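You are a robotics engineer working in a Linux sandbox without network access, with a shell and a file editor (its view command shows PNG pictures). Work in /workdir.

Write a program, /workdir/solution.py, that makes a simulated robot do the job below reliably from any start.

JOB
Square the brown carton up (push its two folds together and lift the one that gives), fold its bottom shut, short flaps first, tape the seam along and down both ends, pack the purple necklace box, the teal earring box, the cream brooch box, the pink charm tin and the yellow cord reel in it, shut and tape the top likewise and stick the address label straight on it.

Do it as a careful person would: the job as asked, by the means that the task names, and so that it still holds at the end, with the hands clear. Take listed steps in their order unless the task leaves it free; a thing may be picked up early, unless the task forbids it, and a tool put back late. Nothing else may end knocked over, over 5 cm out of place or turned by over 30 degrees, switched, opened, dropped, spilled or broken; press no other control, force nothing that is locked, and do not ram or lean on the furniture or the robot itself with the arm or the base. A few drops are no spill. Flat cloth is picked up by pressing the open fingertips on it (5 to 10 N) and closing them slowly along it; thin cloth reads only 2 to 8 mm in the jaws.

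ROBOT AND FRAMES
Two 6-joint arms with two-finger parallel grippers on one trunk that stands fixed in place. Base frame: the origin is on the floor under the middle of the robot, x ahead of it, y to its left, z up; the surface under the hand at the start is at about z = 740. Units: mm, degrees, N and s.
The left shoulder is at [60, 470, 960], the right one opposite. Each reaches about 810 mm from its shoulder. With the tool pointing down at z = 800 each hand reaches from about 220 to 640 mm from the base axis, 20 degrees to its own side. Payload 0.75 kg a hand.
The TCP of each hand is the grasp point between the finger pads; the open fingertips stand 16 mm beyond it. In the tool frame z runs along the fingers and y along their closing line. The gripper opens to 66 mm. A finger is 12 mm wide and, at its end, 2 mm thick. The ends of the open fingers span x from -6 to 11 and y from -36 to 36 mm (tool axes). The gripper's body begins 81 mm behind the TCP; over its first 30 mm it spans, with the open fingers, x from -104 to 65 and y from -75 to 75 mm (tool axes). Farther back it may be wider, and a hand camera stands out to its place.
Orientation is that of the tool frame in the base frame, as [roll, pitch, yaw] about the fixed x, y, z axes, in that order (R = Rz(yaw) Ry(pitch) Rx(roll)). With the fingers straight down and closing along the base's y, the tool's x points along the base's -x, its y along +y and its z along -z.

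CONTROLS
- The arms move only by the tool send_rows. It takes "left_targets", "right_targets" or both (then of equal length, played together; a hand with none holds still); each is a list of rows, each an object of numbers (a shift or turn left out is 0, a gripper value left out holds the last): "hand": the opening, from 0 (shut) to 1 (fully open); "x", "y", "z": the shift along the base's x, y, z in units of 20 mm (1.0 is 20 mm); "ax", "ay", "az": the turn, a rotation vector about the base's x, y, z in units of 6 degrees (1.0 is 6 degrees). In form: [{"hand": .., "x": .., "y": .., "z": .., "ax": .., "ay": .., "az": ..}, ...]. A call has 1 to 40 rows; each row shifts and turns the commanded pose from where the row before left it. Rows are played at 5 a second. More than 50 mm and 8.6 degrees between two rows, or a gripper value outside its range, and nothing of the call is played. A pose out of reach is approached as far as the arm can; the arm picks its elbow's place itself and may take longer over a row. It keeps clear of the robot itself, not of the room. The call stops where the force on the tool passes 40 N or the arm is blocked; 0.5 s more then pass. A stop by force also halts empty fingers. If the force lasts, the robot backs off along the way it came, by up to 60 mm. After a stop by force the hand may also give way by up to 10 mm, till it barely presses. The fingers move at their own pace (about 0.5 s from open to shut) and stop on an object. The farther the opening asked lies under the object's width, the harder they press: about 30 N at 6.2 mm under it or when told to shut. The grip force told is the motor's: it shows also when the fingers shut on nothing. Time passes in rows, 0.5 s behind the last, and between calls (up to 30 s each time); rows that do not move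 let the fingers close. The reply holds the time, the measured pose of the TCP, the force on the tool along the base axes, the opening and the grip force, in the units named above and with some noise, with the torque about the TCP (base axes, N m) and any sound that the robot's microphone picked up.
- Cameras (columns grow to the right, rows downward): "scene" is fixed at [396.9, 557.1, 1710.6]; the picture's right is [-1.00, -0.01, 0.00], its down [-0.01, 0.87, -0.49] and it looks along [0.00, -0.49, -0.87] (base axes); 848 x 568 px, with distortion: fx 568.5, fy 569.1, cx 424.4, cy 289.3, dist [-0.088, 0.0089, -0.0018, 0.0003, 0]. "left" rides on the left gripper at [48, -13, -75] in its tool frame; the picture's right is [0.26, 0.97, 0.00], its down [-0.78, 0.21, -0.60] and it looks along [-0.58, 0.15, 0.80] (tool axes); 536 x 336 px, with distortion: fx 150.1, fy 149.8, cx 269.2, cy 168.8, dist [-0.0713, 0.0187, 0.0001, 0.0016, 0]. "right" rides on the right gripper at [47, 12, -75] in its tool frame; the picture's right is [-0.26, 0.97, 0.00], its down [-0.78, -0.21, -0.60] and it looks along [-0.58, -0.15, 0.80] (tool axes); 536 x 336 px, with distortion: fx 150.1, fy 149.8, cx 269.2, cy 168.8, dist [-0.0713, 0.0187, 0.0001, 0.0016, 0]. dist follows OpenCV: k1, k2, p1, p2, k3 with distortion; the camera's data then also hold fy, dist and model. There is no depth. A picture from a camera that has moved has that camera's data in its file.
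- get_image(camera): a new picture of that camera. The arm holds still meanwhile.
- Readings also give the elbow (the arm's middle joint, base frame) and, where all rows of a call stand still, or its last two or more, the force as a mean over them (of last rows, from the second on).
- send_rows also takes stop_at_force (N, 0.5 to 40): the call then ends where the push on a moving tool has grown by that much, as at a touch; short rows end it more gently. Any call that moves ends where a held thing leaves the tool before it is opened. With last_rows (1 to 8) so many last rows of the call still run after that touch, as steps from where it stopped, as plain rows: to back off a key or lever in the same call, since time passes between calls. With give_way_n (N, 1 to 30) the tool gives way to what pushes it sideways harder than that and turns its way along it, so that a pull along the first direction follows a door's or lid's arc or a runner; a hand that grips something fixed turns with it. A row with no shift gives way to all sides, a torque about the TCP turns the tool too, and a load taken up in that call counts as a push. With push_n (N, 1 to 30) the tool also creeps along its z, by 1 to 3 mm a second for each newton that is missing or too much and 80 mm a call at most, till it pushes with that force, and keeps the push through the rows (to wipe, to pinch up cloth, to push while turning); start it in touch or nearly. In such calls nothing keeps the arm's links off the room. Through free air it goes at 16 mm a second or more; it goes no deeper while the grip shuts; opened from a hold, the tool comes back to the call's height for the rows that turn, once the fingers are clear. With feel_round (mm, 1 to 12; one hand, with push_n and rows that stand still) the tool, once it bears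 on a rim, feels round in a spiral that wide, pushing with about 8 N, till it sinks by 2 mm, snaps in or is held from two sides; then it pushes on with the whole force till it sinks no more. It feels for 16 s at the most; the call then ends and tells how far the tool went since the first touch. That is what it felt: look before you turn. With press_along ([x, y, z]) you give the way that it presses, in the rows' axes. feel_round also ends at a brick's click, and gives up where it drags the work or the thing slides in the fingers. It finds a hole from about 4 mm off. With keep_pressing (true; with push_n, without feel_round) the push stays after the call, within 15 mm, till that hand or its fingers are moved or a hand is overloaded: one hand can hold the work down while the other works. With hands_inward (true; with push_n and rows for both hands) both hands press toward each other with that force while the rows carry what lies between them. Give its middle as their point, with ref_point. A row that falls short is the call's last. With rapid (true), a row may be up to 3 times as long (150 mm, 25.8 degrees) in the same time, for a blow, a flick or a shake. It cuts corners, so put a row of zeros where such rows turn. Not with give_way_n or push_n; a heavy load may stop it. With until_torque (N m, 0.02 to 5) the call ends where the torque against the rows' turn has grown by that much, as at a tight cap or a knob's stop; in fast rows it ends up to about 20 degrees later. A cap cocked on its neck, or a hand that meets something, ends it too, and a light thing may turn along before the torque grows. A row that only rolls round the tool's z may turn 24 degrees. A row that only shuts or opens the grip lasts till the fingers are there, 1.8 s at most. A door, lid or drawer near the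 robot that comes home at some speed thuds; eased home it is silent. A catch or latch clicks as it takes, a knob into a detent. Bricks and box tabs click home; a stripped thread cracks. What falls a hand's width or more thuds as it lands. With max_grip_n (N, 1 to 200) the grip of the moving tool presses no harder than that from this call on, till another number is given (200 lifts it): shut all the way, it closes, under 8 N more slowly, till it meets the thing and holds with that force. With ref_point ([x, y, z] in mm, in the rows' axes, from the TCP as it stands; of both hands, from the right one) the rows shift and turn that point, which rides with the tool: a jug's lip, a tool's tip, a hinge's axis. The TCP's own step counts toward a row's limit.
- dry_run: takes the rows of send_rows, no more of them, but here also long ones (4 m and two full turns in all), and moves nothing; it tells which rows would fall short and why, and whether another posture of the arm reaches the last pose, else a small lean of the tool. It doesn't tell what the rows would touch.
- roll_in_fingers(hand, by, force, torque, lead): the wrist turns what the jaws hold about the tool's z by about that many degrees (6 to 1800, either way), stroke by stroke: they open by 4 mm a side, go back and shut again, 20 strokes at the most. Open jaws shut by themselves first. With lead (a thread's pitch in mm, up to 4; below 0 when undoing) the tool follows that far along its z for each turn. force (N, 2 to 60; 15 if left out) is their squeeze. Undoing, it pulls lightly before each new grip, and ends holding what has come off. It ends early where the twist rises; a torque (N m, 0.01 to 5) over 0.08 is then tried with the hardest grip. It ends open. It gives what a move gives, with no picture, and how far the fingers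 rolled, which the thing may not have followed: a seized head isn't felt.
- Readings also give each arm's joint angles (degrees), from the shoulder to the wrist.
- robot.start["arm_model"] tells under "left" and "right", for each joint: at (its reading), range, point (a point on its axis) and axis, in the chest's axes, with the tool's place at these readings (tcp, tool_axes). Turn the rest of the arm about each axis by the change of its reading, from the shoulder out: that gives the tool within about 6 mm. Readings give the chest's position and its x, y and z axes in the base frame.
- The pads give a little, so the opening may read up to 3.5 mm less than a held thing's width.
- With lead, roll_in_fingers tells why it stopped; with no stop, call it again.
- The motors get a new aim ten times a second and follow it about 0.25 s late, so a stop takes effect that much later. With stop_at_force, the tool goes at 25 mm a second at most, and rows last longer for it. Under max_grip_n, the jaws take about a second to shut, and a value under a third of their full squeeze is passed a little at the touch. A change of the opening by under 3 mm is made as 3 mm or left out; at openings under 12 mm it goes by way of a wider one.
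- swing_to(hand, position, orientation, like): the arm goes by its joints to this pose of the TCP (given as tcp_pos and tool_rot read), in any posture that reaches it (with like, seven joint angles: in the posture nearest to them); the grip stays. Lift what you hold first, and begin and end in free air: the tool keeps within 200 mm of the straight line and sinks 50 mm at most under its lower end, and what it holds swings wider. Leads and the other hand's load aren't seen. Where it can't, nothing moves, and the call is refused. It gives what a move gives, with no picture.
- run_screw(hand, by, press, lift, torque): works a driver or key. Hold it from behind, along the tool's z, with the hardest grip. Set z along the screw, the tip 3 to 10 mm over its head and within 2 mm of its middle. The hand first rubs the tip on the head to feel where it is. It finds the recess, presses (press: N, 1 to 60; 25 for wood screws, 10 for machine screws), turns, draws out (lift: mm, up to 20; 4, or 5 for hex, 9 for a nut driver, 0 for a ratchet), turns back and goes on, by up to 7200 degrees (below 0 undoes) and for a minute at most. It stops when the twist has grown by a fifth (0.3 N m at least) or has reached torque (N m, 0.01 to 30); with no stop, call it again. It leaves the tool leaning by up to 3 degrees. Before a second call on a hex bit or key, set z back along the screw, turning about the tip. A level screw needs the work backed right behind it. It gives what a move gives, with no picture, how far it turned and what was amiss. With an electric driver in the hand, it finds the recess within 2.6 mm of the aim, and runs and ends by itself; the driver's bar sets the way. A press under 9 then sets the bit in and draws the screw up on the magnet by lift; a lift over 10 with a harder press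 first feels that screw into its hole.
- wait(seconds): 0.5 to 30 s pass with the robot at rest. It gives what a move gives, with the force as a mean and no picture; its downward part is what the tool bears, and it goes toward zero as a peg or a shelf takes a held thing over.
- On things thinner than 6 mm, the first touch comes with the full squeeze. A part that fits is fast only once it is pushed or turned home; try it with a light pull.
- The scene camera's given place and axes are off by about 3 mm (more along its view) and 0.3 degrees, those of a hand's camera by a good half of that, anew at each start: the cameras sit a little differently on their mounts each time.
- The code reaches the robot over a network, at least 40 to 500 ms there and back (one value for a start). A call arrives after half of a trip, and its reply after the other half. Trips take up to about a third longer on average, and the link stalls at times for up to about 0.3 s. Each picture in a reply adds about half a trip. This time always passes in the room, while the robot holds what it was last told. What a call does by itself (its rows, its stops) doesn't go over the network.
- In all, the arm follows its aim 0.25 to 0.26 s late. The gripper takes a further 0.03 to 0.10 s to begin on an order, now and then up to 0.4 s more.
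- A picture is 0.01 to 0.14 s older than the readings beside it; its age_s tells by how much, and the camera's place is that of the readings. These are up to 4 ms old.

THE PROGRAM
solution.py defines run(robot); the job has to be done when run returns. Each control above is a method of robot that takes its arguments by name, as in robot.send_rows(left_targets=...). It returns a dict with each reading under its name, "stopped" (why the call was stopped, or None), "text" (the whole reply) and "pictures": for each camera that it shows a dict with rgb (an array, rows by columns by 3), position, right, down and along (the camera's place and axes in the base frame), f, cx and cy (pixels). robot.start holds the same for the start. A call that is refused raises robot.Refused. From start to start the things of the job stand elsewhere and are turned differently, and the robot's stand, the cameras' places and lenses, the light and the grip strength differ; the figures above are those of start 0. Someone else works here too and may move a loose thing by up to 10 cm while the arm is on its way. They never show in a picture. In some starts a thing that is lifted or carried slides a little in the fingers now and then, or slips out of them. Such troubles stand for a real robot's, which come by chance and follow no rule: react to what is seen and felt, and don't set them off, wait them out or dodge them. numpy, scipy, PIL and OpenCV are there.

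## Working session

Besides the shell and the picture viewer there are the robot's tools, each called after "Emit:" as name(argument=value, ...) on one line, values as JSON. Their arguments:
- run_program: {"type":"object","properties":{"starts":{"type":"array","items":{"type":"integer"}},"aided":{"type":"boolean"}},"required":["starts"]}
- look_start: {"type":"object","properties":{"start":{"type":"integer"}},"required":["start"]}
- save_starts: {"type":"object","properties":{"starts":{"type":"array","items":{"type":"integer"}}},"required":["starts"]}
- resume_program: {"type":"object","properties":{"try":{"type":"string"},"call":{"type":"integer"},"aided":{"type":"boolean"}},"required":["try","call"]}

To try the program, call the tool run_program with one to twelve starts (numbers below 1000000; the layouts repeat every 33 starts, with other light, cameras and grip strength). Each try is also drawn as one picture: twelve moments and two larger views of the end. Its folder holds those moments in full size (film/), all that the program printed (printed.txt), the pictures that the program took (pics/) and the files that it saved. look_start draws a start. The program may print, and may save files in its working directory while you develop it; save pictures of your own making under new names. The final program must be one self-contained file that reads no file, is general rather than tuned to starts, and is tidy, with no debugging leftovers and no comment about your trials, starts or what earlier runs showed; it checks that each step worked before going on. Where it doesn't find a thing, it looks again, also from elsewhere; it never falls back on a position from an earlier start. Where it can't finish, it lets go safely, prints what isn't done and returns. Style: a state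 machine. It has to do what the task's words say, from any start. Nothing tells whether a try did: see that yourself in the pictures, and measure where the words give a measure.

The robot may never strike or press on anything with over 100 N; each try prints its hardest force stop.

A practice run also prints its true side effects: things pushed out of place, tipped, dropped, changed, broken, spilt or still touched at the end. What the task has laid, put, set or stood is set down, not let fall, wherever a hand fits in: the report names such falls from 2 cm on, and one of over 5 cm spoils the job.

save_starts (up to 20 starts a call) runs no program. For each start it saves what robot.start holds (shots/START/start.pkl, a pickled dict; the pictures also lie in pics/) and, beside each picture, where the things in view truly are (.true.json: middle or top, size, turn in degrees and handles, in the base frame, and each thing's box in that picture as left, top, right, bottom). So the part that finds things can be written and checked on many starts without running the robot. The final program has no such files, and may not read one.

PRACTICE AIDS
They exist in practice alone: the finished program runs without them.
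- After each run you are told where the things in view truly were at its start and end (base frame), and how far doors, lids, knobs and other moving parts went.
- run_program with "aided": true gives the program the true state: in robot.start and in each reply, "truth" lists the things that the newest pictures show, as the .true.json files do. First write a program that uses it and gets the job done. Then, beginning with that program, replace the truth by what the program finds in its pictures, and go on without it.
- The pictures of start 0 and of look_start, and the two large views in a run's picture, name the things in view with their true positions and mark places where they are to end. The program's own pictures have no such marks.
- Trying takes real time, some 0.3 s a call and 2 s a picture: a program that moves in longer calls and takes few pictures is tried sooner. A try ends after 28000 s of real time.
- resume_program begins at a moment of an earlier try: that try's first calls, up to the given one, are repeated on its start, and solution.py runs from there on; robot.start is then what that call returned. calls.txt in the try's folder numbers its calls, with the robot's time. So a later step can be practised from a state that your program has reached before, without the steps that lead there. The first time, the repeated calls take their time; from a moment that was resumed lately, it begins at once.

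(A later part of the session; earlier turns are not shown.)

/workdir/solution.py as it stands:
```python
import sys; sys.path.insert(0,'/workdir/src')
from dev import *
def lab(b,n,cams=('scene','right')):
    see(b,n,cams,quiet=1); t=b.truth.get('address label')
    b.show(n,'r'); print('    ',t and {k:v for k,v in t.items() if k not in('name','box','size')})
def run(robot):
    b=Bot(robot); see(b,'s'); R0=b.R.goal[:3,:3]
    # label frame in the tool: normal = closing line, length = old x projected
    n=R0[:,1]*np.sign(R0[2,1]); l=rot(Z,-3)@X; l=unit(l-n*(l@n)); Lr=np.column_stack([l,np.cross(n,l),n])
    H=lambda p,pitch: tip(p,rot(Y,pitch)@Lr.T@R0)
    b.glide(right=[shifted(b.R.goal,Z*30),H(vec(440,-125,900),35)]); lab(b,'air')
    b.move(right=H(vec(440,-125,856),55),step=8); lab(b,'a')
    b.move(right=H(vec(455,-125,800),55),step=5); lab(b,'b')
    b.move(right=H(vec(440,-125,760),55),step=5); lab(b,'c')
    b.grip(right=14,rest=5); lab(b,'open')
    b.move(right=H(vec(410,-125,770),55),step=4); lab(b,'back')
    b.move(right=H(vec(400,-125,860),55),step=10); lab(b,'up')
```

```bash
cd /workdir && cat src/geom.py src/bodies.py
```

```text
import math
import numpy as np
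import cv2
from scipy.spatial.transform import Rotation

X, Y, Z = np.eye(3)


def vec(*a):
    return np.array(a, float)


def unit(v):
    v = np.asarray(v, float)
    return v / np.linalg.norm(v)


def sind(a):
    return math.sin(math.radians(a))


def cosd(a):
    return math.cos(math.radians(a))


def wrap(a, period=360.0):
    return (a + period / 2) % period - period / 2


def heading(v):
    return math.degrees(math.atan2(v[1], v[0]))


def from_rotvec(v):
    """Rotation matrix of a rotation vector given in degrees."""
    return cv2.Rodrigues(np.radians(np.asarray(v, float)))[0]


def to_rotvec(R):
    return np.degrees(Rotation.from_matrix(R).as_rotvec())


def rot(axis, deg):
    return from_rotvec(unit(axis) * deg)


def pose(p=(0, 0, 0), R=None):
    T = np.eye(4)
    T[:3, 3] = p
    if R is not None:
        T[:3, :3] = R
    return T


def inv(T):
    return pose(-T[:3, :3].T @ T[:3, 3], T[:3, :3].T)


def apply(T, p):
    return np.asarray(p, float) @ T[:3, :3].T + T[:3, 3]


def shifted(T, d):
    return pose(T[:3, 3] + d, T[:3, :3])


def turn_about(point, axis, deg):
    """The motion that turns space about a line."""
    R = rot(axis, deg)
    point = np.asarray(point, float)
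    return pose(point - R @ point, R)


def aim(z, x=None, y=None):
    """Tool axes with the fingers along z and the tool's x (or y) as near as can be to the one given."""
    z = unit(z)
    if y is None:
        y = unit(np.cross(z, x))
    else:
        y = unit(np.asarray(y, float) - z * np.dot(y, z))
    return np.column_stack([np.cross(y, z), y, z])


def leaning(toward, deg):
    """The way that fingers point when the hand above them leans so far to one side."""
    return -Z * cosd(deg) - unit(np.asarray(toward) * [1, 1, 0]) * sind(deg)


def place(local, p, R):
    """The pose with these axes that has one of its own points at p."""
    return pose(np.asarray(p, float) - R @ np.asarray(local, float), R)


def gap(A, B):
    """Distance and angle between two poses."""
    return np.linalg.norm(B[:3, 3] - A[:3, 3]), np.linalg.norm(to_rotvec(B[:3, :3] @ A[:3, :3].T))


def blend(A, B, s):
    R = from_rotvec(s * to_rotvec(B[:3, :3] @ A[:3, :3].T)) @ A[:3, :3]
    return pose(A[:3, 3] + s * (B[:3, 3] - A[:3, 3]), R)


# ---------------------------------------------------------------- arm kinematics

SIDE = {"left": 1.0, "right": -1.0}
JOINT_LO = vec(-175, -104, 2, -175, -105, -175)
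JOINT_HI = vec(175, 70, 178, 175, 126, 175)
UPPER, FORE, HAND = math.hypot(60, 300), 300.0, 200.0
UPPER_LEAN = math.degrees(math.atan2(60, 300))
TOOL_AT_ZERO = np.array([[0, 0, 1], [0, 1, 0], [-1, 0, 0]], float)


def shoulder(side):
    return vec(60, 470 * SIDE[side], 960)


def turns(axis, deg):
    """Rotation matrices about x, y or z (0, 1, 2) for an array of angles."""
    a = np.radians(deg)
    i, j = (axis + 1) % 3, (axis + 2) % 3
    R = np.zeros(np.shape(a) + (3, 3))
    R[..., axis, axis] = 1
    R[..., i, i] = R[..., j, j] = np.cos(a)
    R[..., j, i] = np.sin(a)
    R[..., i, j] = -R[..., j, i]
    return R


def forward(side, q):
    """Tool pose, elbow and wrist for six joint angles, or for many rows of them."""
    m = -SIDE[side]
    R = turns(2, m * q[..., 0]) @ turns(1, q[..., 1])
    elbow = shoulder(side) + R @ vec(60, 0, 300)
    R = R @ turns(1, q[..., 2] - 90)
    wrist = elbow + FORE * R[..., 0]
    R = R @ turns(0, m * q[..., 3]) @ turns(1, q[..., 4]) @ turns(0, m * q[..., 5])
    T = np.zeros(q.shape[:-1] + (4, 4))
    T[..., :3, :3], T[..., :3, 3], T[..., 3, 3] = R @ TOOL_AT_ZERO, wrist + HAND * R[..., 0], 1
    return T, elbow, wrist


def inverse(side, T):
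    """Joint angles for a tool pose, with the elbow up and the wrist bent forward; None if out of reach."""
    m = -SIDE[side]
    w = T[:3, 3] - HAND * T[:3, 2] - shoulder(side)
    d = np.linalg.norm(w)
    if not 60 < d < UPPER + FORE:
        return None
    yaw = heading(w)
    lift = math.degrees(math.acos((UPPER ** 2 + d * d - FORE ** 2) / (2 * UPPER * d)))
    inner = math.degrees(math.acos((UPPER ** 2 + FORE ** 2 - d * d) / (2 * UPPER * FORE)))
    q1 = 90 - math.degrees(math.asin(w[2] / d)) - lift - UPPER_LEAN
    q2 = 180 - inner + UPPER_LEAN
    M = (rot(Z, yaw) @ rot(Y, q1 + q2 - 90)).T @ T[:3, :3] @ TOOL_AT_ZERO.T
    b = math.degrees(math.acos(np.clip(M[0, 0], -1, 1)))
    a = math.degrees(math.atan2(M[1, 0], -M[2, 0]))
    c = math.degrees(math.atan2(M[0, 1], M[0, 2]))
    return vec(m * yaw, q1, q2, m * a, b, m * c)


def jacobian(side, q):
    """Tool twist (mm, degrees) for one degree of each joint."""
    m = -SIDE[side]
    T, elbow, wrist = forward(side, q)
    pitch = rot(Z, m * q[0]) @ Y
    fore = unit(wrist - elbow)
    axes = [m * Z, pitch, pitch, m * fore, rot(fore, m * q[3]) @ pitch, m * T[:3, 2]]
    points = [shoulder(side), shoulder(side), elbow, wrist, wrist, wrist]
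    return np.array([np.r_[np.radians(np.cross(a, T[:3, 3] - p)), a] for a, p in zip(axes, points)]).T
from geom import *

# ---------------------------------------------------------------- shapes

TABLE = 740.0
CARD, LENGTH, WIDTH, HEIGHT, FLAP = 3.5, 220.0, 150.0, 101.0, 76.5
WALLS = ("front", "left", "back", "right")
SHORT, LONG = ("left", "right"), ("front", "back")
BOTTOM, TOP = -1, 1
OPEN = 66.0
TIP = vec(0, 0, 16)


class Box:
    """A block, or a drum round its z axis: its middle and axes, and its size."""

    def __init__(self, T, size, name="", drum=False):
        self.T, self.half, self.name, self.drum = T, np.asarray(size, float) / 2, name, drum

    def moved(self, T, name=None):
        return Box(T @ self.T, 2 * self.half, self.name if name is None else name, self.drum)

    def distance(self, P):
        local = (P - self.T[:3, 3]) @ self.T[:3, :3]
        if self.drum:
            d = np.stack([np.hypot(local[..., 0], local[..., 1]), np.abs(local[..., 2])], -1) - self.half[1:]
        else:
            d = np.abs(local) - self.half
        return np.sqrt((np.maximum(d, 0) ** 2).sum(-1)) + np.minimum(d.max(-1), 0)

    def frame(self, step=12.0):
        """Points along its edges."""
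        if self.drum:
            a = np.linspace(0, 2 * np.pi, math.ceil(2 * np.pi * self.half[0] / step), endpoint=False)
            P = np.vstack([np.column_stack([np.cos(a), np.sin(a), np.full(len(a), z)]) for z in (-1, 0, 1)]) * self.half
        else:
            axes = [np.linspace(-h, h, math.ceil(2 * h / step) + 1) for h in self.half]
            P = np.stack(np.meshgrid(*axes), -1).reshape(-1, 3)
            P = P[(np.abs(P) > self.half - 1e-6).sum(1) >= 2]
        return apply(self.T, P)


def block(x, y, z, T=np.eye(4), name="", drum=False):
    """A box between limits along the axes of a frame."""
    limits = np.array([x, y, z], float)
    return Box(T @ pose(limits.mean(1)), limits[:, 1] - limits[:, 0], name, drum)


def beam(a, b, width):
    return Box(pose((a + b) / 2, aim(b - a, x=vec(0.1, 0.2, 1))), (width, width, np.linalg.norm(b - a)), drum=True)


class Thing:
    """A rigid thing: its pose, and its parts in its own frame."""

    def __init__(self, name, T, parts):
        self.name, self.T, self.parts = name, T, parts

    def boxes(self):
        return [part.moved(self.T, self.name) for part in self.parts]


ROLLER, ROLLER_RADIUS = vec(141.5, -50, 0), 12.0
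SHAPES = {
    "necklace box": [Box(np.eye(4), (125, 50, 28))],
    "earring box": [Box(np.eye(4), (52, 46, 32))],
    "brooch box": [Box(np.eye(4), (56, 50, 30))],
    "charm tin": [Box(np.eye(4), (48, 48, 35), drum=True)],
    "cord reel": [Box(np.eye(4), (46, 46, 36), drum=True)],
    "board": [Box(np.eye(4), (190, 300, 11))],
    "gun": [block((-153, -22), (-28, -6), (-15, 15)), block((-14.5, 91.5), (-44, 62), (-25, 29), drum=True),
            block((129.5, 153.5), (-62, -38), (-28, 28), drum=True), block((85, 140), (-52, -22), (-29, 27)),
            block((-30, 90), (-45, 20), (-29, -25))],
    "feeder": [block((-33, 85), (-60, 60), (-75, 0))],
    "label": [Box(np.eye(4), (114, 76, 0.2))],
}
GOODS = tuple(SHAPES)[:5]


class Carton:
    """The carton: x runs along it to the left wall, y to the back wall and z to its top."""

    name = "carton"

    def __init__(self, T, corner=2.0, flaps=None):
        self.T, self.corner = T, corner
        self.flaps = dict(flaps or {(end, wall): 0.0 for end in (BOTTOM, TOP) for wall in WALLS})

    def copy(self, T=None, corner=None):
        return Carton(self.T if T is None else T, self.corner if corner is None else corner, self.flaps)

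    @staticmethod
    def span(wall):
        return (LENGTH, HEIGHT) if wall in LONG else (WIDTH, HEIGHT - 2 * CARD)

    def wall(self, wall):
        """The middle of a wall: y points out of the carton and z to its top."""
        across = vec(-cosd(self.corner), sind(self.corner), 0)
        sign = 1 if wall in ("left", "back") else -1
        out, middle = (Y, across * WIDTH / 2) if wall in LONG else (np.cross(across, Z), X * LENGTH / 2)
        return self.T @ pose(sign * (middle + out * CARD / 2), aim(Z, y=sign * out))

    def facing(self, way, among=WALLS):
        """The wall whose outside looks most nearly that way."""
        return max(among, key=lambda wall: self.wall(wall)[:3, 1] @ way)

    def flap(self, end, wall, angle=None):
        """The middle of a flap's crease: y points out of its outer face and z to its free edge."""
        angle = self.flaps[end, wall] if angle is None else angle
        return self.wall(wall) @ pose(end * Z * self.span(wall)[1] / 2, aim(end * Z, y=Y) @ rot(X, angle))

    def boxes(self):
        out = [Box(self.wall(w), (self.span(w)[0], CARD, self.span(w)[1]), f"carton {w} wall") for w in WALLS]
        return out + [Box(self.flap(e, w) @ pose(Z * FLAP / 2), (self.span(w)[0] - 2 * CARD, CARD, FLAP),
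                          f"carton {w} {'top' if e == TOP else 'bottom'} flap") for e, w in self.flaps]


FINGER_SLICES = [[z] + [np.interp(z, (-72, -36, 16), size) for size in ((-27, -27, -4), (23, 23, 9), (5, 3, 0), (26, 24, 2))]
                 for z in (16, 10, 3, -4, -12, -22, -36, -48, -60, -72)]
FINGER = np.array([[x, y, z] for z, x0, x1, y0, y1 in FINGER_SLICES for x in (x0, x1) for y in (y0, y1)])
PALM = [block((-35, 25), (-75, 75), (-108, -72)), block((40, 60), (-23, 23), (-88, -65)),
        block((-40, 28), (-32, 32), (-165, -108)), block((-25, 25), (-35, 35), (-222, -165)),
        block((-21, 21), (-22, 22), (-33, 0), pose((-82.5, 0, -102), rot(Y, 25))), block((-75, -35), (-22, 22), (-140, -105))]
PALM_POINTS = np.vstack([box.frame(16) for box in PALM])


def fingers(opening):
    return np.vstack([(FINGER + [0, opening / 2, 0]) * [1, s, 1] for s in (1, -1)])


def finger_boxes(opening):
    return [block((x0, x1), sorted((s * opening / 2, s * (opening / 2 + thick))), z)
            for s in (1, -1) for x0, x1, thick, z in ((-27, 23, 25, (-72, -20)), (-17, 17, 14, (-20, 0)), (-9, 12, 7, (0, 16)))]
```

```bash
cd /workdir && cat src/arms.py src/room.py
```

```text
from bodies import *

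# ---------------------------------------------------------------- arms

FRICTION = vec(0.15, 0.42, 0.05, 0.15, 0.22, 0.2)      # degrees by which a moving joint trails its aim
LOAD_FRICTION = vec(0, 0.09, 0.13, 0, 0, 0)            # and per N m of its load
SAG = vec(0, 0.16, 0.12, 0.45, 0.3, 0)                 # degrees per N m of gravity
GIVE = vec(0.355, 0.16, 0.12, 0.55, 0.3, 3.0)           # degrees per N m that the tool puts on its work


class Trouble(Exception):
    """A step did not work."""


def gravity(side, q):
    """Rough torque (N m) that the arm's own weight puts on each joint."""
    T, elbow, wrist = forward(side, q)
    axes = jacobian(side, q)[3:].T
    s = shoulder(side)
    masses = [((s + elbow) / 2, 0.8, 1), ((elbow + wrist) / 2, 0.9, 2), (wrist + T[:3, 2] * 90 - T[:3, 0] * 15, 0.9, 5)]
    return np.array([sum(axes[j] @ np.cross((c - p) / 1000, -9.81 * m * Z) for c, m, last in masses if j <= last)
                     for j, p in enumerate([s, s, elbow, wrist, wrist, wrist])])


class Arm:
    """One arm: turns true poses of the tool into commands, and its readings into true poses."""

    def __init__(self, side, reply):
        self.side = side
        self.offsets = np.zeros(6)
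        self.mount = np.eye(4)
        self.read(reply)
        self.opening = OPEN
        self.drift = np.zeros(6)
        self.push = np.zeros(3)
        self.command = forward(side, self.q - SAG * gravity(side, self.q))[0]
        self.aimed = self.q.copy()
        self.lost = False
        self.load, self.hold, self.weight = None, None, 0.0

    def read(self, reply):
        s = self.side
        self.raw = pose(reply[s + "_tcp_pos"], Rotation.from_euler("xyz", reply[s + "_tool_rot"], degrees=True).as_matrix())
        self.q = np.delete(np.array(reply[s + "_joint angles"], float), 2)
        self.force = np.array(reply.get(s + "_mean force", reply[s + "_force"]), float)
        self.torque = np.array(reply[s + "_torque"], float)
        self.jaws = reply[s + "_finger_gap"]
        self.squeeze = reply[s + "_gripper_force"]

    def true(self, q):
        return forward(self.side, q + self.offsets)[0] @ self.mount

    @property
    def at(self):
        """Where the tool truly is."""
        return self.true(self.q) @ inv(forward(self.side, self.q)[0]) @ self.raw

    @property
    def goal(self):
        """Where the tool was last sent."""
        return self.true(self.aimed)

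    def solve(self, T):
        """Joint readings that put the tool at a true pose; None if it is out of reach."""
        q = inverse(self.side, T @ inv(self.mount))
        if q is None:
            return None
        q -= self.offsets
        return q if np.all(q > JOINT_LO + [1, 1, 12, 1, 1, 1]) and np.all(q < JOINT_HI - 1.5) else None

    def plan(self, run, lag=1.0):
        """Commands for a run of joint readings and pushes, with friction and sag allowed for."""
        out, last, drift = [], self.aimed, self.drift
        for q, push in run:
            drift = np.clip(drift + (q - last) / 0.2, -1, 1)
            g = gravity(self.side, q)
            lead = lag * drift * (FRICTION + LOAD_FRICTION * np.abs(g)) - SAG * g
            lead += GIVE * np.degrees((push + self.weight * Z) @ jacobian(self.side, q)[:3]) / 1000
            out.append((forward(self.side, q + lead)[0], q, drift, push))
            last = q
        return out

    def halted(self, way, reason):
        """A touch leaves the command on its way, as far as the tool got; other stops make it the measured pose."""
        if "measured one" in reason:
            self.command = self.raw.copy()
        else:
            fine = [blend(A, B, s) for A, B in zip(way, way[1:]) for s in np.linspace(0, 1, 8)]
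            lead = way[0][:3, 3] - forward(self.side, self.aimed)[0][:3, 3]
            ahead = unit(way[-1][:3, 3] - way[0][:3, 3] + 1e-9)
            here = shifted(self.raw, lead - ahead * (lead @ ahead))
            self.command = min(fine, key=lambda T: np.dot(gap(T, here), (1, 0.5)))
        self.aimed = self.q.copy()
        self.push = np.zeros(3)
        self.lost = True

    def resync(self):
        """In free air, what the tool is off its aim tells how far the robot's command has strayed."""
        aimed = forward(self.side, self.aimed)[0]
        self.command = pose(self.command[:3, 3] + self.raw[:3, 3] - aimed[:3, 3],
                            self.command[:3, :3] @ aimed[:3, :3].T @ self.raw[:3, :3])
        self.aimed = self.q.copy()
        self.lost = False


class Hands:
    """Moves one or both arms along true poses."""

    def __init__(self, robot):
        self.robot = robot
        self.reply = robot.start
        self.arm = {side: Arm(side, robot.start) for side in SIDE}

    def call(self, name, **arguments):
        reply = getattr(self.robot, name)(**arguments)
        if "t" in reply:
            self.reply = reply
            for arm in self.arm.values():
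                arm.read(reply)
        return reply

    def play(self, joints, jaws, lag=1.0, **options):
        """Plays runs of joint readings. Gives the reason if the robot stopped."""
        plans = {s: self.arm[s].plan(run, lag) for s, run in joints.items()}
        steps = {s: [] for s in plans}
        last = {s: self.arm[s].command for s in plans}
        for i in range(len(next(iter(plans.values())))):
            n = max(max(d / 48, a / 8.4) for d, a in (gap(last[s], plans[s][i][0]) for s in plans))
            n = max(1, math.ceil(n))
            for s in plans:
                steps[s] += [(blend(last[s], plans[s][i][0], (k + 1) / n),) + plans[s][i][1:] for k in range(n)]
                last[s] = plans[s][i][0]
        for s, opening in jaws.items():
            self.arm[s].opening = opening
        count = len(next(iter(steps.values())))
        size = math.ceil(count / math.ceil(count / 40))
        for i in range(0, count, size):
            ways = {s: [self.arm[s].command] + [step[0] for step in steps[s][i:i + size]] for s in steps}
            rows = {s + "_targets": [self.row(A, B, jaws.get(s)) for A, B in zip(w, w[1:])] for s, w in ways.items()}
            reply = self.call("send_rows", **rows, **options)
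            for s in steps:
                arm = self.arm[s]
                if reply["stopped"]:
                    arm.halted(ways[s], reply["stopped"])
                else:
                    arm.command, arm.aimed, arm.drift, arm.push = steps[s][i:i + size][-1]
                    arm.lost |= "push_n" in options or "give_way_n" in options
            if reply["stopped"]:
                return reply["stopped"]
        return None

    @staticmethod
    def row(A, B, opening):
        shift = (B[:3, 3] - A[:3, 3]) / 20
        turn = to_rotvec(B[:3, :3] @ A[:3, :3].T) / 6
        row = dict(zip(("x", "y", "z", "ax", "ay", "az"), (round(float(v), 5) for v in (*shift, *turn))))
        if opening is not None:
            row["hand"] = float(np.clip(opening / OPEN, 0, 1))
        return row

    def move(self, left=None, right=None, step=25.0, turn=7.0, jaws=None, rest=1, push=None, least=1, **options):
        """Takes the tools straight through true poses, at so many mm and degrees a row."""
        jaws = jaws or {}
        ways = {s: w if isinstance(w, list) else [w] for s, w in (("left", left), ("right", right)) if w is not None}
        here = {s: self.arm[s].goal for s in SIDE if s in {*ways, *jaws, *(push or ())}}
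        joints = {s: [self.arm[s].aimed] for s in here}
        for i in range(max([len(w) for w in ways.values()], default=0)):
            there = {s: ways[s][min(i, len(ways[s]) - 1)] if s in ways else here[s] for s in here}
            n = max(least, math.ceil(max(max(d / step, a / turn) for d, a in (gap(here[s], there[s]) for s in here)) - 1e-6))
            for s in here:
                for k in range(n):
                    T = blend(here[s], there[s], (k + 1) / n)
                    q = self.arm[s].solve(T)
                    if q is None:
                        raise Trouble(f"the {s} hand cannot reach {np.round(T[:3, 3])}")
                    joints[s].append(q)
            here = there
        runs = {}
        for s, run in joints.items():
            before = self.arm[s].push
            after = np.asarray((push or {}).get(s, before), float)
            run = run[1:] or run * least
            run = [(q, before + (after - before) * (k + 1) / len(run)) for k, q in enumerate(run)]
            runs[s] = run + run[-1:] * rest
        return self.play(runs, jaws, **options)

    def glide(self, routes, step=45.0, jaws=None, rest=1):
        """Takes the arms through lists of joint readings."""
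        joints = {s: [self.arm[s].aimed] for s in routes}
        for s, route in routes.items():
            for q in route:
                n = math.ceil(max(gap(forward(s, joints[s][-1])[0], forward(s, q)[0])[0], np.abs(q - joints[s][-1]).max() * 5.5) / step)
                joints[s] += list(np.linspace(joints[s][-1], q, n + 1)[1:]) + [q]
        count = max(map(len, joints.values())) + rest - 2
        return self.play({s: [(q, np.zeros(3)) for q in (run[1:] + run[-1:] * count)[:count]] for s, run in joints.items()}, jaws or {})

    def grip(self, left=None, right=None, rest=3, **options):
        jaws = {s: v for s, v in (("left", left), ("right", right)) if v is not None}
        return self.move(jaws=jaws, rest=rest, **options)

    def free(self, left=None, right=None, within=2.5, **options):
        """A move through free air that ends on the pose."""
        ways = {s: w if isinstance(w, list) else [w] for s, w in (("left", left), ("right", right)) if w is not None}
        for attempt in range(3):
            stopped = self.move(**ways, **options)
            if stopped:
                return stopped
            ways = {s: w[-1:] for s, w in ways.items() if gap(self.arm[s].at, w[-1])[0] > within or self.arm[s].lost}
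            if not ways or attempt == 2:
                return None
            for s in ways:
                self.arm[s].resync()
from arms import *

# ---------------------------------------------------------------- room

FURNITURE = [block((235, 1000), (-700, 540), (600, TABLE), name="table"),
             block((-500, 180), (-600, 600), (600, 833), name="platform"),
             block((0, 1000), (-1000, -700), (600, 1800), name="wall"),
             block((660, 1000), (-330, 250), (600, 790), name="easel"),
             block((0, 400), (-330, 250), (-100, 0), pose((665, 0, TABLE), rot(Y, -50)), "easel")]
LEVER = vec(8, 7, 6, 2.5, 3.5, 1.5)        # about how many mm of the hand's way one degree of each joint makes
ROAMING = np.array([[-110, -70, 25, -165, 10, -168], [110, 68, 165, 165, 118, 168]], float)
REACH = 590.0


def other(side):
    return "left" if side == "right" else "right"


def body(arm, q=None):
    """An arm with what it holds, as boxes."""
    q = arm.aimed if q is None else q
    _, elbow, wrist = forward(arm.side, q + arm.offsets)
    parts = PALM + finger_boxes(arm.opening) + [part.moved(arm.hold) for part in (arm.load.parts if arm.load else ())]
    T = arm.true(q)
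    return [part.moved(T, "hand") for part in parts] + [beam(shoulder(arm.side), elbow, 100), beam(elbow, wrist, 70)]


def off_line(P, a, b):
    """How far points (rows, points, 3) lie from one line piece for each row."""
    a, d = a[:, None], (b - a)[:, None]
    s = np.clip(((P - a) * d).sum(-1) / (d * d).sum(-1), 0, 1)
    return np.linalg.norm(P - a - s[..., None] * d, axis=-1).min(1)


class Room:
    """What stands where, and how the arms get past it."""

    def __init__(self, arms):
        self.arm = arms
        self.things = {}

    def boxes(self, but=()):
        held = [arm.load for arm in self.arm.values()]
        out = FURNITURE + [box for thing in self.things.values() if not any(thing is load for load in held) for box in thing.boxes()]
        return [box for box in out if not any(word in box.name for word in but)]

    def clearance(self, side, Q, boxes, opening=None, most=60.0):
        """For rows of joint readings, how near the arm comes to some boxes, and the hand to its own arm."""
        arm = self.arm[side]
        T, elbow, wrist = forward(side, np.atleast_2d(Q) + arm.offsets)
        T = T @ arm.mount
        local = [fingers(arm.opening if opening is None else opening), PALM_POINTS]
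        local = np.vstack(local + [apply(arm.hold, part.frame()) for part in (arm.load.parts if arm.load else ())])
        P = local @ T[:, :3, :3].transpose(0, 2, 1) + T[:, None, :3, 3]
        middle = P.mean(1)
        radius = np.linalg.norm(local - local.mean(0), axis=1).max()
        limbs = np.concatenate([np.linspace(elbow, wrist, 9, axis=1), np.linspace(shoulder(side), elbow, 7, axis=1)[:, 3:]], 1)
        outer = P[:, local[:, 2] > -150]
        base = np.tile(shoulder(side), (len(T), 1))
        out = np.minimum.reduce([np.full(len(T), most), 2 * (off_line(outer, elbow, wrist) - 25),
                                 off_line(outer, base, elbow) - 50, off_line(P, base, base - Z * 120) - 75])
        for box in boxes:
            near = box.distance(middle) < radius + out
            if near.any():
                out[near] = np.minimum(out[near], box.distance(P[near]).min(1))
            out = np.minimum(out, box.distance(limbs).min(1) - 40)
        return out

    def ease(self, side, Q):
        """How far, in about mm, joint readings are from the ends of the arm's range."""
        Q = np.atleast_2d(Q)
        reach = np.linalg.norm(forward(side, Q + self.arm[side].offsets)[2] - shoulder(side), axis=1)
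        return min((REACH - reach.max()) / 2, (JOINT_HI - 3 - Q).min(), (Q - JOINT_LO - 3).min(), Q[:, 4].min() - 8)

    def rate(self, ways, but=(), opening=None, boxes=None):
        """The least room that one or both hands have along lists of poses; very low if they cannot follow them."""
        runs = {side: [self.arm[side].solve(T) for T in way] for side, way in ways.items()}
        if any(q is None for run in runs.values() for q in run):
            return -1000.0
        runs = {side: np.array(run) for side, run in runs.items()}
        if any(np.abs(np.diff(run, axis=0)).max(initial=0) > 150 for run in runs.values()):
            return -500.0
        boxes = self.boxes(but) if boxes is None else boxes
        least = min(min(self.ease(side, run), self.clearance(side, run, boxes, opening).min()) for side, run in runs.items())
        if len(runs) == 2:
            for left, right in zip(runs["left"], runs["right"]):
                least = min(least, self.clearance("left", left, body(self.arm["right"], right), opening)[0] / 2)
        return least

    def route(self, side, goal, boxes, margin=22.0):
        """Joint readings that lead to a goal past some boxes."""
        start = self.arm[side].aimed
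        ends = np.array([start, goal])
        room = self.clearance(side, ends, boxes) - 2

        def clear(a, b):
            Q = np.linspace(a, b, 2 + int(np.linalg.norm((b - a) * LEVER) / 16))
            need = np.minimum(margin, (room + 0.12 * np.linalg.norm((Q[:, None] - ends) * LEVER, axis=2)).min(1))
            return all(np.all(self.clearance(side, Q[k::4], boxes, most=margin) >= need[k::4]) for k in (1, 3, 0, 2) if k < len(Q))

        if clear(start, goal):
            return [goal]
        rng = np.random.default_rng(1)
        trees = [[[start]], [[goal]]]
        for attempt in range(1500):
            grown, met = trees[attempt % 2], trees[1 - attempt % 2]
            spread = 80 + min(attempt, 300)
            aimed = start + rng.random() * (goal - start) + rng.normal(size=6) * spread / LEVER / 1.5 - vec(0, 8, 0, 0, 0, 0)
            aimed = np.clip(aimed, *ROAMING)
            branch = min(grown, key=lambda path: np.linalg.norm((path[-1] - aimed) * LEVER))
            q = branch[-1] + (aimed - branch[-1]) * min(1, 220 / (np.linalg.norm((aimed - branch[-1]) * LEVER) + 1e-6))
            if self.ease(side, q) < 0 or not clear(branch[-1], q):
                continue
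            grown.append(branch + [q])
            link = min(met, key=lambda path: np.linalg.norm((path[-1] - q) * LEVER))
            if clear(q, link[-1]):
                path = grown[-1] + link[::-1]
                return self.shorten(path[::-1] if attempt % 2 else path, clear)[1:]
        raise Trouble(f"the {side} arm finds no clear way")

    @staticmethod
    def shorten(path, clear):
        out, i = path[:1], 0
        while i < len(path) - 1:
            i = next(k for k in range(len(path) - 1, i, -1) if k == i + 1 or clear(path[i], path[k]))
            out.append(path[i])
        for share in (0.5, 0.5, 0.3):
            for k in range(1, len(out) - 1):
                q = out[k] + share * ((out[k - 1] + out[k + 1]) / 2 - out[k])
                if clear(out[k - 1], q) and clear(q, out[k + 1]):
                    out[k] = q
        return out
```

```bash
cd /workdir && cat src/dev.py src/vision0.py
```

```text
"""Development helpers: resumable state, truth, printing."""
import pickle, os, time, json, sys
from arms import *
from vision0 import *
np.set_printoptions(precision=1, suppress=True, linewidth=200)
CAL = {0: dict(left=([-0.5,-0.4,0.4,2.0,-0.6,0.8],[-2.2,-0.4,1.5,-0.6,-0.3,-2.2]), right=([-1.1,0,0.1,3.2,-1.2,0.5],[3.7,1.9,-1.5,-0.3,-0.8,1.2]))}
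def key(r):
    return '/workdir/states/%s_%s_%s.pkl' % (r['t'], '_'.join(map(str, r['left_tcp_pos'])), '_'.join(map(str, r['right_tcp_pos'])))
def nearest(r):
    want = np.array([r['t'], *r['left_tcp_pos'], *r['right_tcp_pos']]); c = []
    for f in os.listdir('/workdir/states'):
        d = np.abs(np.array(f[:-4].split('_'), float) - want)
        if d[0] < 0.35 and d[1:].max() < 1.2: c.append((round(d[0], 1) + (d[1:].max() > 0.55), -os.path.getmtime('/workdir/states/' + f), f))
    return '/workdir/states/' + min(c)[2]
class Bot(Hands):
    def __init__(s, robot):
        super().__init__(robot); s.mem = {}; s.n = 0; s.truth = {}
        if robot.start['t'] > 0:
            st = pickle.load(open(nearest(robot.start), 'rb')); s.arm = st['arm']; s.mem = st['mem']; s.n = st['n']
        else:
            for h, (o, m) in CAL[0].items():
                s.arm[h].offsets = np.array(o, float); s.arm[h].mount = pose(m[:3], from_rotvec(m[3:]))
        s.L = s.arm['left']; s.R = s.arm['right']
    def call(s, name, **kw):
        s.n += 1
        return super().call(name, **kw)
    def play(s, *a, **kw):
        r = super().play(*a, **kw)
        if r: print('STOP', r[:90])
        pickle.dump(dict(arm=s.arm, mem=s.mem, n=s.n), open(key(s.reply), 'wb'))
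        s.last = s.n
        return r
    def pic(s, cam, name=None):
        r = s.call('get_image', camera=cam); p = r['pictures'][cam]
        s.truth = {t['name']: t for t in r.get('truth', [])}
        if name:
            cv2.imwrite(name + '.png', p['rgb'][..., ::-1])
            pickle.dump(dict(pic=p, truth=r.get('truth'), r={k: v for k, v in s.reply.items() if k != 'pictures'}, arm=s.arm), open(name + '.pkl', 'wb'))
        return p
    def show(s, tag='', hands='lr'):
        out = f'[{s.n}] {tag}'
        for h in SIDE:
            if h[0] not in hands: continue
            a = s.arm[h]; T = a.at; G = a.goal
            f = lambda v: ','.join('%.0f' % x for x in v)
            out += f' | {h[0].upper()} p={f(T[:3,3])} e={f(T[:3,3]-G[:3,3])} r={f(to_rotvec(T[:3,:3]@G[:3,:3].T))} F={f(a.force)} j={a.jaws:.0f}'
        print(out)
        snd = [l for l in s.reply['text'].split('\n') if not l.startswith(('left_', 'right_', 'chest', 't:', 'stops so', 'stopped')) and 'allow a turn' not in l]
        if snd: print('   ', snd)
    def look(s, name=None, cams=('scene',), things=()):
        for c in cams: s.pic(c, name and name + '_' + c[0])
        out = []
        for k, t in s.truth.items():
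            if k == 'brown carton': out.insert(0, f"body {np.int32(t['centre'])} yaw {t['yaw']} tilt {t['tilt']}")
            elif 'carton' in k and 'now' in t and (abs(t['now'])>0.5 and 'back wall' not in k):
                out.append(''.join(w[0] for w in k[13:].split()[:2]) + f"={t['now']:g}")
            elif any(n in k for n in things): out.append(str({a: b for a, b in t.items() if a not in ('size',)}))
        print('   ', name, ' '.join(out))
def tip(p, R): return pose(p - 16 * R[:, 2], R)
def place(local, p, R): return pose(np.asarray(p, float) - R @ np.asarray(local, float), R)
ROLLER = vec(141.5, -50, 0)
def gun_pose(p, n, t, a):
    R = np.column_stack([cosd(a) * n - sind(a) * t, sind(a) * n + cosd(a) * t, np.cross(n, t)])
    return place(ROLLER, p, R)
def gun_truth(b):
    t = b.truth.get('red tape gun')
    return t and {k: v for k, v in t.items() if k not in ('name', 'size', 'box')}
CAMS = dict(left=([48, -13, -75], [[0.26, 0.97, 0], [-0.78, 0.21, -0.6], [-0.58, 0.15, 0.8]]), right=([47, 12, -75], [[-0.26, 0.97, 0], [-0.78, -0.21, -0.6], [-0.58, -0.15, 0.8]]))
def camat(h, p, target, up=-X, low=20):
    """tool pose with the camera at p, the target `low` degrees above the picture's middle"""
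    u, _, vt = np.linalg.svd(np.column_stack(CAMS[h][1])); C = u @ vt @ rot(X, low)
    a = unit(target - p); d = unit(-up + a * (up @ a)); W = np.column_stack([np.cross(d, a), d, a])
    return place(CAMS[h][0], p, W @ C.T)
from scipy.optimize import least_squares
def gun_true(b, prior):
    t = b.truth.get('red tape gun')
    if not t: return None
    c = np.array(t['centre']); h = np.array(t['handles'][0]) - c
    def res(v):
        R = from_rotvec(v) @ prior[:3, :3]
        return np.r_[R @ vec(-93.2, -17, 0) - h, np.degrees(np.arccos(np.clip(R[2, 2], -1, 1))) - t['tilt'], wrap(heading(R[:, 0]) - t['yaw']) * np.hypot(*R[:2, 0]), v * 0.05]
    return pose(c, from_rotvec(least_squares(res, vec(.1, .1, .1)).x) @ prior[:3, :3])
def regrasp(b, keep=True):
    g = b.mem['grasp']; G = gun_true(b, b.R.at @ inv(g))
    if G is None: print('   no gun'); return
    d = inv(b.R.at @ inv(g)) @ G
    print('   gun off', to_rotvec(d[:3, :3]), 'roller', apply(G, ROLLER), 'axis', (G[:3, 2] * 57.3))
    if keep: b.mem['grasp'] = inv(G) @ b.R.at
from bodies import *
def carton_true(b, guess=None):
    """fit the carton model to the truth of the last pictures"""
    c = (guess or b.mem['carton']).copy(); T0 = c.T; obs = []
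    for k, t in b.truth.items():
        if not k.startswith('brown carton') or 'inside' in k: continue
        w = k.split()[2:]
        if not w: obs.append(('wall', 'front', t))
        elif w[1] == 'wall':
            obs.append(('wall', w[0], t)); c.corner = t['now'] if w[0] != 'back' else 180 - t['now']
        else:
            e = TOP if w[1] == 'top' else BOTTOM; c.flaps[e, w[0]] = t['now']; obs.append((e, w[0], t))
    if not obs: return c
    def res(v):
        c.T = pose(T0[:3, 3] + v[:3], from_rotvec(v[3:]) @ T0[:3, :3]); r = [v * 0.003]
        for e, w, t in obs:
            if e == 'wall': r.append(c.wall(w)[:3, 3] - t['centre'])
            else:
                F = c.flap(e, w); r += [F[:3, 3] - t['pivot'], apply(F, Z * FLAP / 2) - t['centre'], 60 * np.cross(F[:3, 0], t['axis'])]
        return np.concatenate(r)
    s = least_squares(res, np.ones(6) * 0.01); r = res(s.x); c.err = np.abs(r[6:]).max(); b.mem['carton'] = c
    return c
def see(b, name=None, cams=('scene',), quiet=False):
    seen = {}
    for cam in cams: b.pic(cam, name and name + '_' + cam[0]); seen.update(b.truth)
    b.truth = seen; b.mem.setdefault('things', {}).update({k: v for k, v in seen.items() if not k.startswith('brown')})
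    if 'carton' not in b.mem:
        t = seen['brown carton']; A = rot(Z, t['yaw'] + 180) @ X; b.mem['carton'] = Carton(pose(t['centre'], np.column_stack([A, Z, np.cross(A, Z)])))
    c = carton_true(b); f = lambda v, m='%.0f': ','.join(m % x for x in v)
    if not quiet: print(f'    {name} c={f(c.T[:3,3])} x={f(c.T[:3,0],"%.2f")} z={f(c.T[:3,2],"%.2f")} th={c.corner:.1f} B={f([c.flaps[BOTTOM,w] for w in WALLS])} T={f([c.flaps[TOP,w] for w in WALLS])} err={getattr(c,"err",0):.1f}')
    return c
def flap_grip(c,end,wall,pitch,depth,up=0):
    """tool pose on a short flap of the lying tube; the D405 up"""
    F=c.flap(end,wall); l=F[:3,2]; t=F[:3,0]*np.sign(F[2,0])
    z=-l*cosd(pitch)-t*sind(pitch)
    return pose(apply(F,Z*(FLAP-depth))+t*up,aim(z,x=-t))
from geom import *

FINGER = np.array([[x, y, z] for z, xs, ys in ((16, (-4, 9), (0, 2)), (-36, (-27, 23), (3, 24)), (-75, (-27, 23), (5, 26)))
                   for x in xs for y in ys], float)


def finger_points(opening):
    return [(FINGER + [0, opening / 2, 0]) * [1, s, 1] for s in (1, -1)]


class View:
    """One picture with its lens, its place and the pixels that the robot hides."""

    def __init__(self, picture):
        self.rgb = np.ascontiguousarray(picture["rgb"], np.uint8)
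        self.f = vec(picture["f"], picture.get("fy", picture["f"]))
        self.c = vec(picture["cx"], picture["cy"])
        self.dist = np.array(picture.get("dist", np.zeros(5)), float)
        u, _, vt = np.linalg.svd(np.column_stack([picture["right"], picture["down"], picture["along"]]))
        self.T = pose(picture["position"], u @ vt)
        self.h, self.w = self.rgb.shape[:2]
        self.free = np.ones((self.h, self.w), np.uint8)
        self.lab = cv2.GaussianBlur(cv2.cvtColor(self.rgb.astype(np.float32) / 255, cv2.COLOR_RGB2Lab), (0, 0), 0.6)

    def project(self, P, T=None):
        Q = apply(inv(self.T if T is None else T), P)
        z = np.maximum(Q[..., 2], 1.0)
        x, y = Q[..., 0] / z, Q[..., 1] / z
        k1, k2, p1, p2, k3 = self.dist
        r = np.minimum(x * x + y * y, 5.0)
        g = 1 + r * (k1 + r * (k2 + r * k3))
        return np.stack([x * g + 2 * p1 * x * y + p2 * (r + 2 * x * x), y * g + p1 * (r + 2 * y * y) + 2 * p2 * x * y], -1) * self.f + self.c

    def rays(self, uv, T=None):
        K = np.array([[self.f[0], 0, self.c[0]], [0, self.f[1], self.c[1]], [0, 0, 1]])
        n = cv2.undistortPointsIter(np.asarray(uv, float).reshape(-1, 1, 2), K, self.dist, None, None, (3, 40, 1e-8))
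        return np.column_stack([n.reshape(-1, 2), np.ones(len(n))]) @ (self.T if T is None else T)[:3, :3].T

    def on_level(self, uv, z):
        d = self.rays(uv)
        return self.T[:3, 3] + d * ((z - self.T[2, 3]) / d[:, 2])[:, None]

    def sees(self, uv, margin=3):
        u, v = np.round(np.clip(uv, -1e4, 1e4)).astype(int).T
        ok = (u >= margin) & (v >= margin) & (u < self.w - margin) & (v < self.h - margin)
        ok[ok] = self.free[v[ok], u[ok]] > 0
        return ok

    def sample(self, uv, image=None):
        uv = np.asarray(uv, np.float32)
        flat = uv.reshape(-1, uv.shape[-2], 2)
        out = cv2.remap(self.lab if image is None else image, flat[..., 0], flat[..., 1], cv2.INTER_LINEAR, borderMode=cv2.BORDER_REPLICATE)
        return out.reshape(uv.shape[:-1] + out.shape[2:])

    def profiles(self, uv, normal, reach, step=0.5):
        """Colour gradient across each edge point, from -reach to reach pixels."""
        s = np.arange(-reach - 1, reach + 1 + step / 2, step)
        along = normal[:, ::-1] * [1, -1]
        line = uv[:, None] + normal[:, None] * s[None, :, None]
        colour = sum(self.sample(line + along[:, None] * k) for k in (-2, -1, 0, 1, 2)) / 5
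        k = int(round(1 / step))
        return s[k:-k], (colour[:, 2 * k:] - colour[:, :-2 * k]) / 2
```

```bash
cd /workdir && for r in 020 033 035 036 037 038; do echo "=== $r"; cat runs/${r}_start0/solution.py; done
```

```text
=== 020
import sys; sys.path.insert(0,'/workdir/src')
from dev import *
def run(robot):
    b=Bot(robot)
    c=vec(484,89,740); A=rot(Z,93)@X; H=np.cross(A,Z)
    f=vec(9,0,16)
    L=lambda p,l=23: place(f,p,aim(-Z*cosd(l)-A*sind(l),x=-A)); R=lambda p,l=23: place(f,p,aim(-Z*cosd(l)+A*sind(l),x=A))
    tips=lambda: (apply(b.L.at,f),apply(b.R.at,f))
    pl=c+A*122; pr=c-A*272
    b.move(left=L(pl+Z*90),right=R(pr+Z*90))
    b.move(left=L(pl+Z*17),right=R(pr+Z*20),step=20)
    for d in (5,2,-1):
        b.move(left=L(pl+Z*d),right=R(pr+Z*d),step=3); b.show(tips())
    zl=tips()[0][2]-5; zr=tips()[1][2]-5
    pl[2]=zl+6.5; pr[2]=zr+9.5
    b.move(left=L(pl),right=R(pr),step=4); print(tips())
    for k in range(4):
        e=[p-t for p,t in zip((pl,pr),tips())]
        b.move(left=shifted(b.L.goal,Z*e[0][2]*.6-A*3),right=shifted(b.R.goal,Z*e[1][2]*.6+A*3),step=3,rest=2); print(tips())
    b.move(push=dict(left=-A*12,right=A*12),least=4); b.show(); b.look('c',('left','right','scene')); print(tips())
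    for k,F in enumerate((16,20,24,28,32,36)):
        r=b.move(left=shifted(b.L.goal,-H*3),right=shifted(b.R.goal,-H*3+Z*5),push=dict(left=-A*F,right=A*F),least=4); b.show(F); b.look('a%d'%k)
        if r or b.truth['brown carton left wall']['now']>5 or tips()[0][1]-tips()[1][1]<350: break
    print(tips())
=== 033
import sys; sys.path.insert(0,'/workdir/src')
from dev import *
def run(robot):
    b=Bot(robot)
    A=rot(Z,93)@X
    f=vec(9,0,16)
    L=lambda p,l=23: place(f,p,aim(-Z*cosd(l)-A*sind(l),x=-A)); R=lambda p,l=23: place(f,p,aim(-Z*cosd(l)+A*sind(l),x=A))
    mid=(apply(b.L.at,f)+apply(b.R.at,f))/2; print(apply(b.L.at,f),apply(b.R.at,f))
    for th,F,l in ((15,14,23),(25,9,23),(35,5,24),(45,2,26),(60,0,30),(80,0,35),(100,0,40)):
        D=math.sqrt(220**2+150**2+66000*cosd(th)); h=33000*sind(th)/D; mid[2]=743+h
        st=b.move(left=L(mid+A*(D-5)/2,l),right=R(mid-A*(D-5)/2,l),push=dict(left=-A*F,right=A*F),step=6,turn=3); b.show(th); c=see(b,'a%d'%th)
        if st: break
    see(b,'h',('left','right'))
    mid[2]+=60; mid[0]-=50
    b.move(left=L(mid+A*(D-8)/2,l),right=R(mid-A*(D-8)/2,l),step=6); b.show('up'); see(b,'up')
    for l in (60,80):
        b.move(left=L(mid+A*(D-10)/2,l),right=R(mid-A*(D-10)/2,l),step=8,turn=3); b.show(l); see(b,'l%d'%l,('scene','left','right'))
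=== 035
import sys; sys.path.insert(0,'/workdir/src')
from dev import *
def run(robot):
    b=Bot(robot)
    f=vec(9,0,16); A=rot(Z,92)@X
    def hands(m,th,rho,ll,lr,slack=0):
        p=dict(left=m+(A*cosd(rho)+Z*sind(rho))*220+A*slack/2,right=m+(-A*cosd(th-rho)+Z*sind(th-rho))*150-A*slack/2)
        return {s:place(f,p[s],aim(-Z*cosd(l)-A*SIDE[s]*sind(l),x=-A*SIDE[s]*cosd(l)+Z*sind(l))) for s,l in (('left',ll),('right',lr))}
    level=lambda th: math.degrees(math.atan2(150*sind(th),220+150*cosd(th)))
    m=apply(b.L.goal,f)-A*220*cosd(level(100)); m[2]=743
    for th,l,dy in ((112,42,20),(124,45,40),(136,48,60)):
        b.move(**hands(m-A*dy,th,level(th),l,l,-5),step=6,turn=3); b.show(th); see(b,'a%d'%th)
    for th,rho,l,dy in ((124,36,48,70),(114,28,46,80),(106,20,44,90),(100,12,42,100),(96,6,42,110),(92,1.5,42,110)):
        b.move(**hands(m-A*dy,th,rho,l,l,-5),step=6,turn=3); b.show(th); see(b,'b%d'%th)
    b.move(left=shifted(b.L.goal,A*25),step=4); see(b,'lfree')
    b.move(right=shifted(b.R.goal,-A*25),step=4); see(b,'rfree1')
    b.move(right=shifted(b.R.goal,-A*50),left=shifted(b.L.goal,A*20+Z*60),step=6); b.show('end'); see(b,'rfree2')
=== 036
import sys; sys.path.insert(0,'/workdir/src')
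from dev import *
def run(robot):
    b=Bot(robot); c=see(b,'s')
    G={s:flap_grip(c,BOTTOM,s,30,18,0) for s in SIDE}; back={s:shifted(G[s],-G[s][:3,2]*60) for s in SIDE}
    b.move(left=shifted(b.L.goal,Z*110+Y*20),right=shifted(b.R.goal,Z*30))
    b.glide(**{s:[shifted(back[s],Z*60+Y*SIDE[s]*110-X*30),shifted(back[s],Z*20),back[s]] for s in SIDE},jaws=dict(left=40,right=40)); b.show('back'); c=see(b,'back')
    b.free(**G,step=10); b.grip(left=0,right=0); b.show('grip'); c=see(b,'grip',('scene','left','right'))
    g={s:inv(c.flap(BOTTOM,s,0))@b.arm[s].goal for s in SIDE}
    def hold(d): return {s:d.flap(BOTTOM,s,0)@g[s] for s in SIDE}
    R0=np.column_stack([Y,Z,X])
    for a,x in ((0,470),(20,455),(45,420),(70,385),(90,370)):
        z=740+127*sind(a)+78.5*cosd(a)+8
        b.move(**hold(c.copy(pose((x,-20,z),rot(Y,a)@R0),90)),step=12,turn=4); b.show(a); see(b,'a%d'%a)
    b.move(**hold(c.copy(pose((x,-20,866),rot(Y,a)@R0),90)),step=4); see(b,'down')
    b.grip(left=30,right=30); b.move(**{s:shifted(b.arm[s].goal,-b.arm[s].goal[:3,2]*50) for s in SIDE},step=10); b.show('free'); see(b,'free',('scene','left','right'))
=== 037
import sys; sys.path.insert(0,'/workdir/src')
from dev import *
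def run(robot):
    b=Bot(robot); c=see(b,'s')
    b.grip(left=30,right=30)
    def push(s,a,r,lean=15,out=4):
        F=c.flap(BOTTOM,s,a); n=c.wall(s)[:3,1]
        return tip(apply(F,(0,out,r)),aim(-Z*cosd(lean)-n*sind(lean),x=-X))
    b.move(**{s:[push(s,0,55,0,0),push(s,0,100,5,0)] for s in SIDE},step=10,turn=5); see(b,'free')
    b.move(**{s:[push(s,0,100,15,30),push(s,0,55,15,25)] for s in SIDE},jaws=dict(left=0,right=0),step=10); b.show('out')
    a0=0
    for a1 in (40,100,120,140):
        angles=np.linspace(a0,a1,1+int((a1-a0)/8)); 
        b.move(**{s:[push(s,a,np.interp(a,(0,90),(55,48)),np.interp(a,(90,140),(15,10))) for a in angles] for s in SIDE},step=8); b.show(a1); see(b,'in%d'%a1,('scene','left','right'))
        a0=a1-55
        b.move(**{s:[push(s,a,np.interp(a,(0,90),(55,48))) for a in np.linspace(a1,a0,8)] for s in SIDE},step=8); b.show(a0); see(b,'out%d'%a1,('scene','left','right'))
=== 038
import sys; sys.path.insert(0,'/workdir/src')
from dev import *
def run(robot):
    b=Bot(robot); c=see(b,'s')
    def push(s,a,r,lean=15,out=4):
        F=c.flap(BOTTOM,s,a); n=c.wall(s)[:3,1]
        return tip(apply(F,(0,out,r)),aim(-Z*cosd(lean)-n*sind(lean),x=-X))
    b.move(**{s:[push(s,a,50) for a in np.linspace(85,35,6)] for s in SIDE},step=8); b.show('free'); see(b,'free')
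    b.call('wait',seconds=10); see(b,'later')
    for a1,r in ((150,42),(165,36)):
        b.move(**{s:[push(s,a,np.interp(a,(60,a1),(50,r)),np.interp(a,(90,140),(15,0 if a1>150 else 5))) for a in np.linspace(50,a1,14)] for s in SIDE},step=8); b.show(a1); see(b,'in%d'%a1,('scene','left','right'))
        b.move(**{s:[push(s,a,np.interp(a,(60,a1),(50,r)),np.interp(a,(90,140),(15,0 if a1>150 else 5))) for a in np.linspace(a1,50,12)] for s in SIDE},step=8); b.show('out'); see(b,'out%d'%a1,('scene','left','right'))
```

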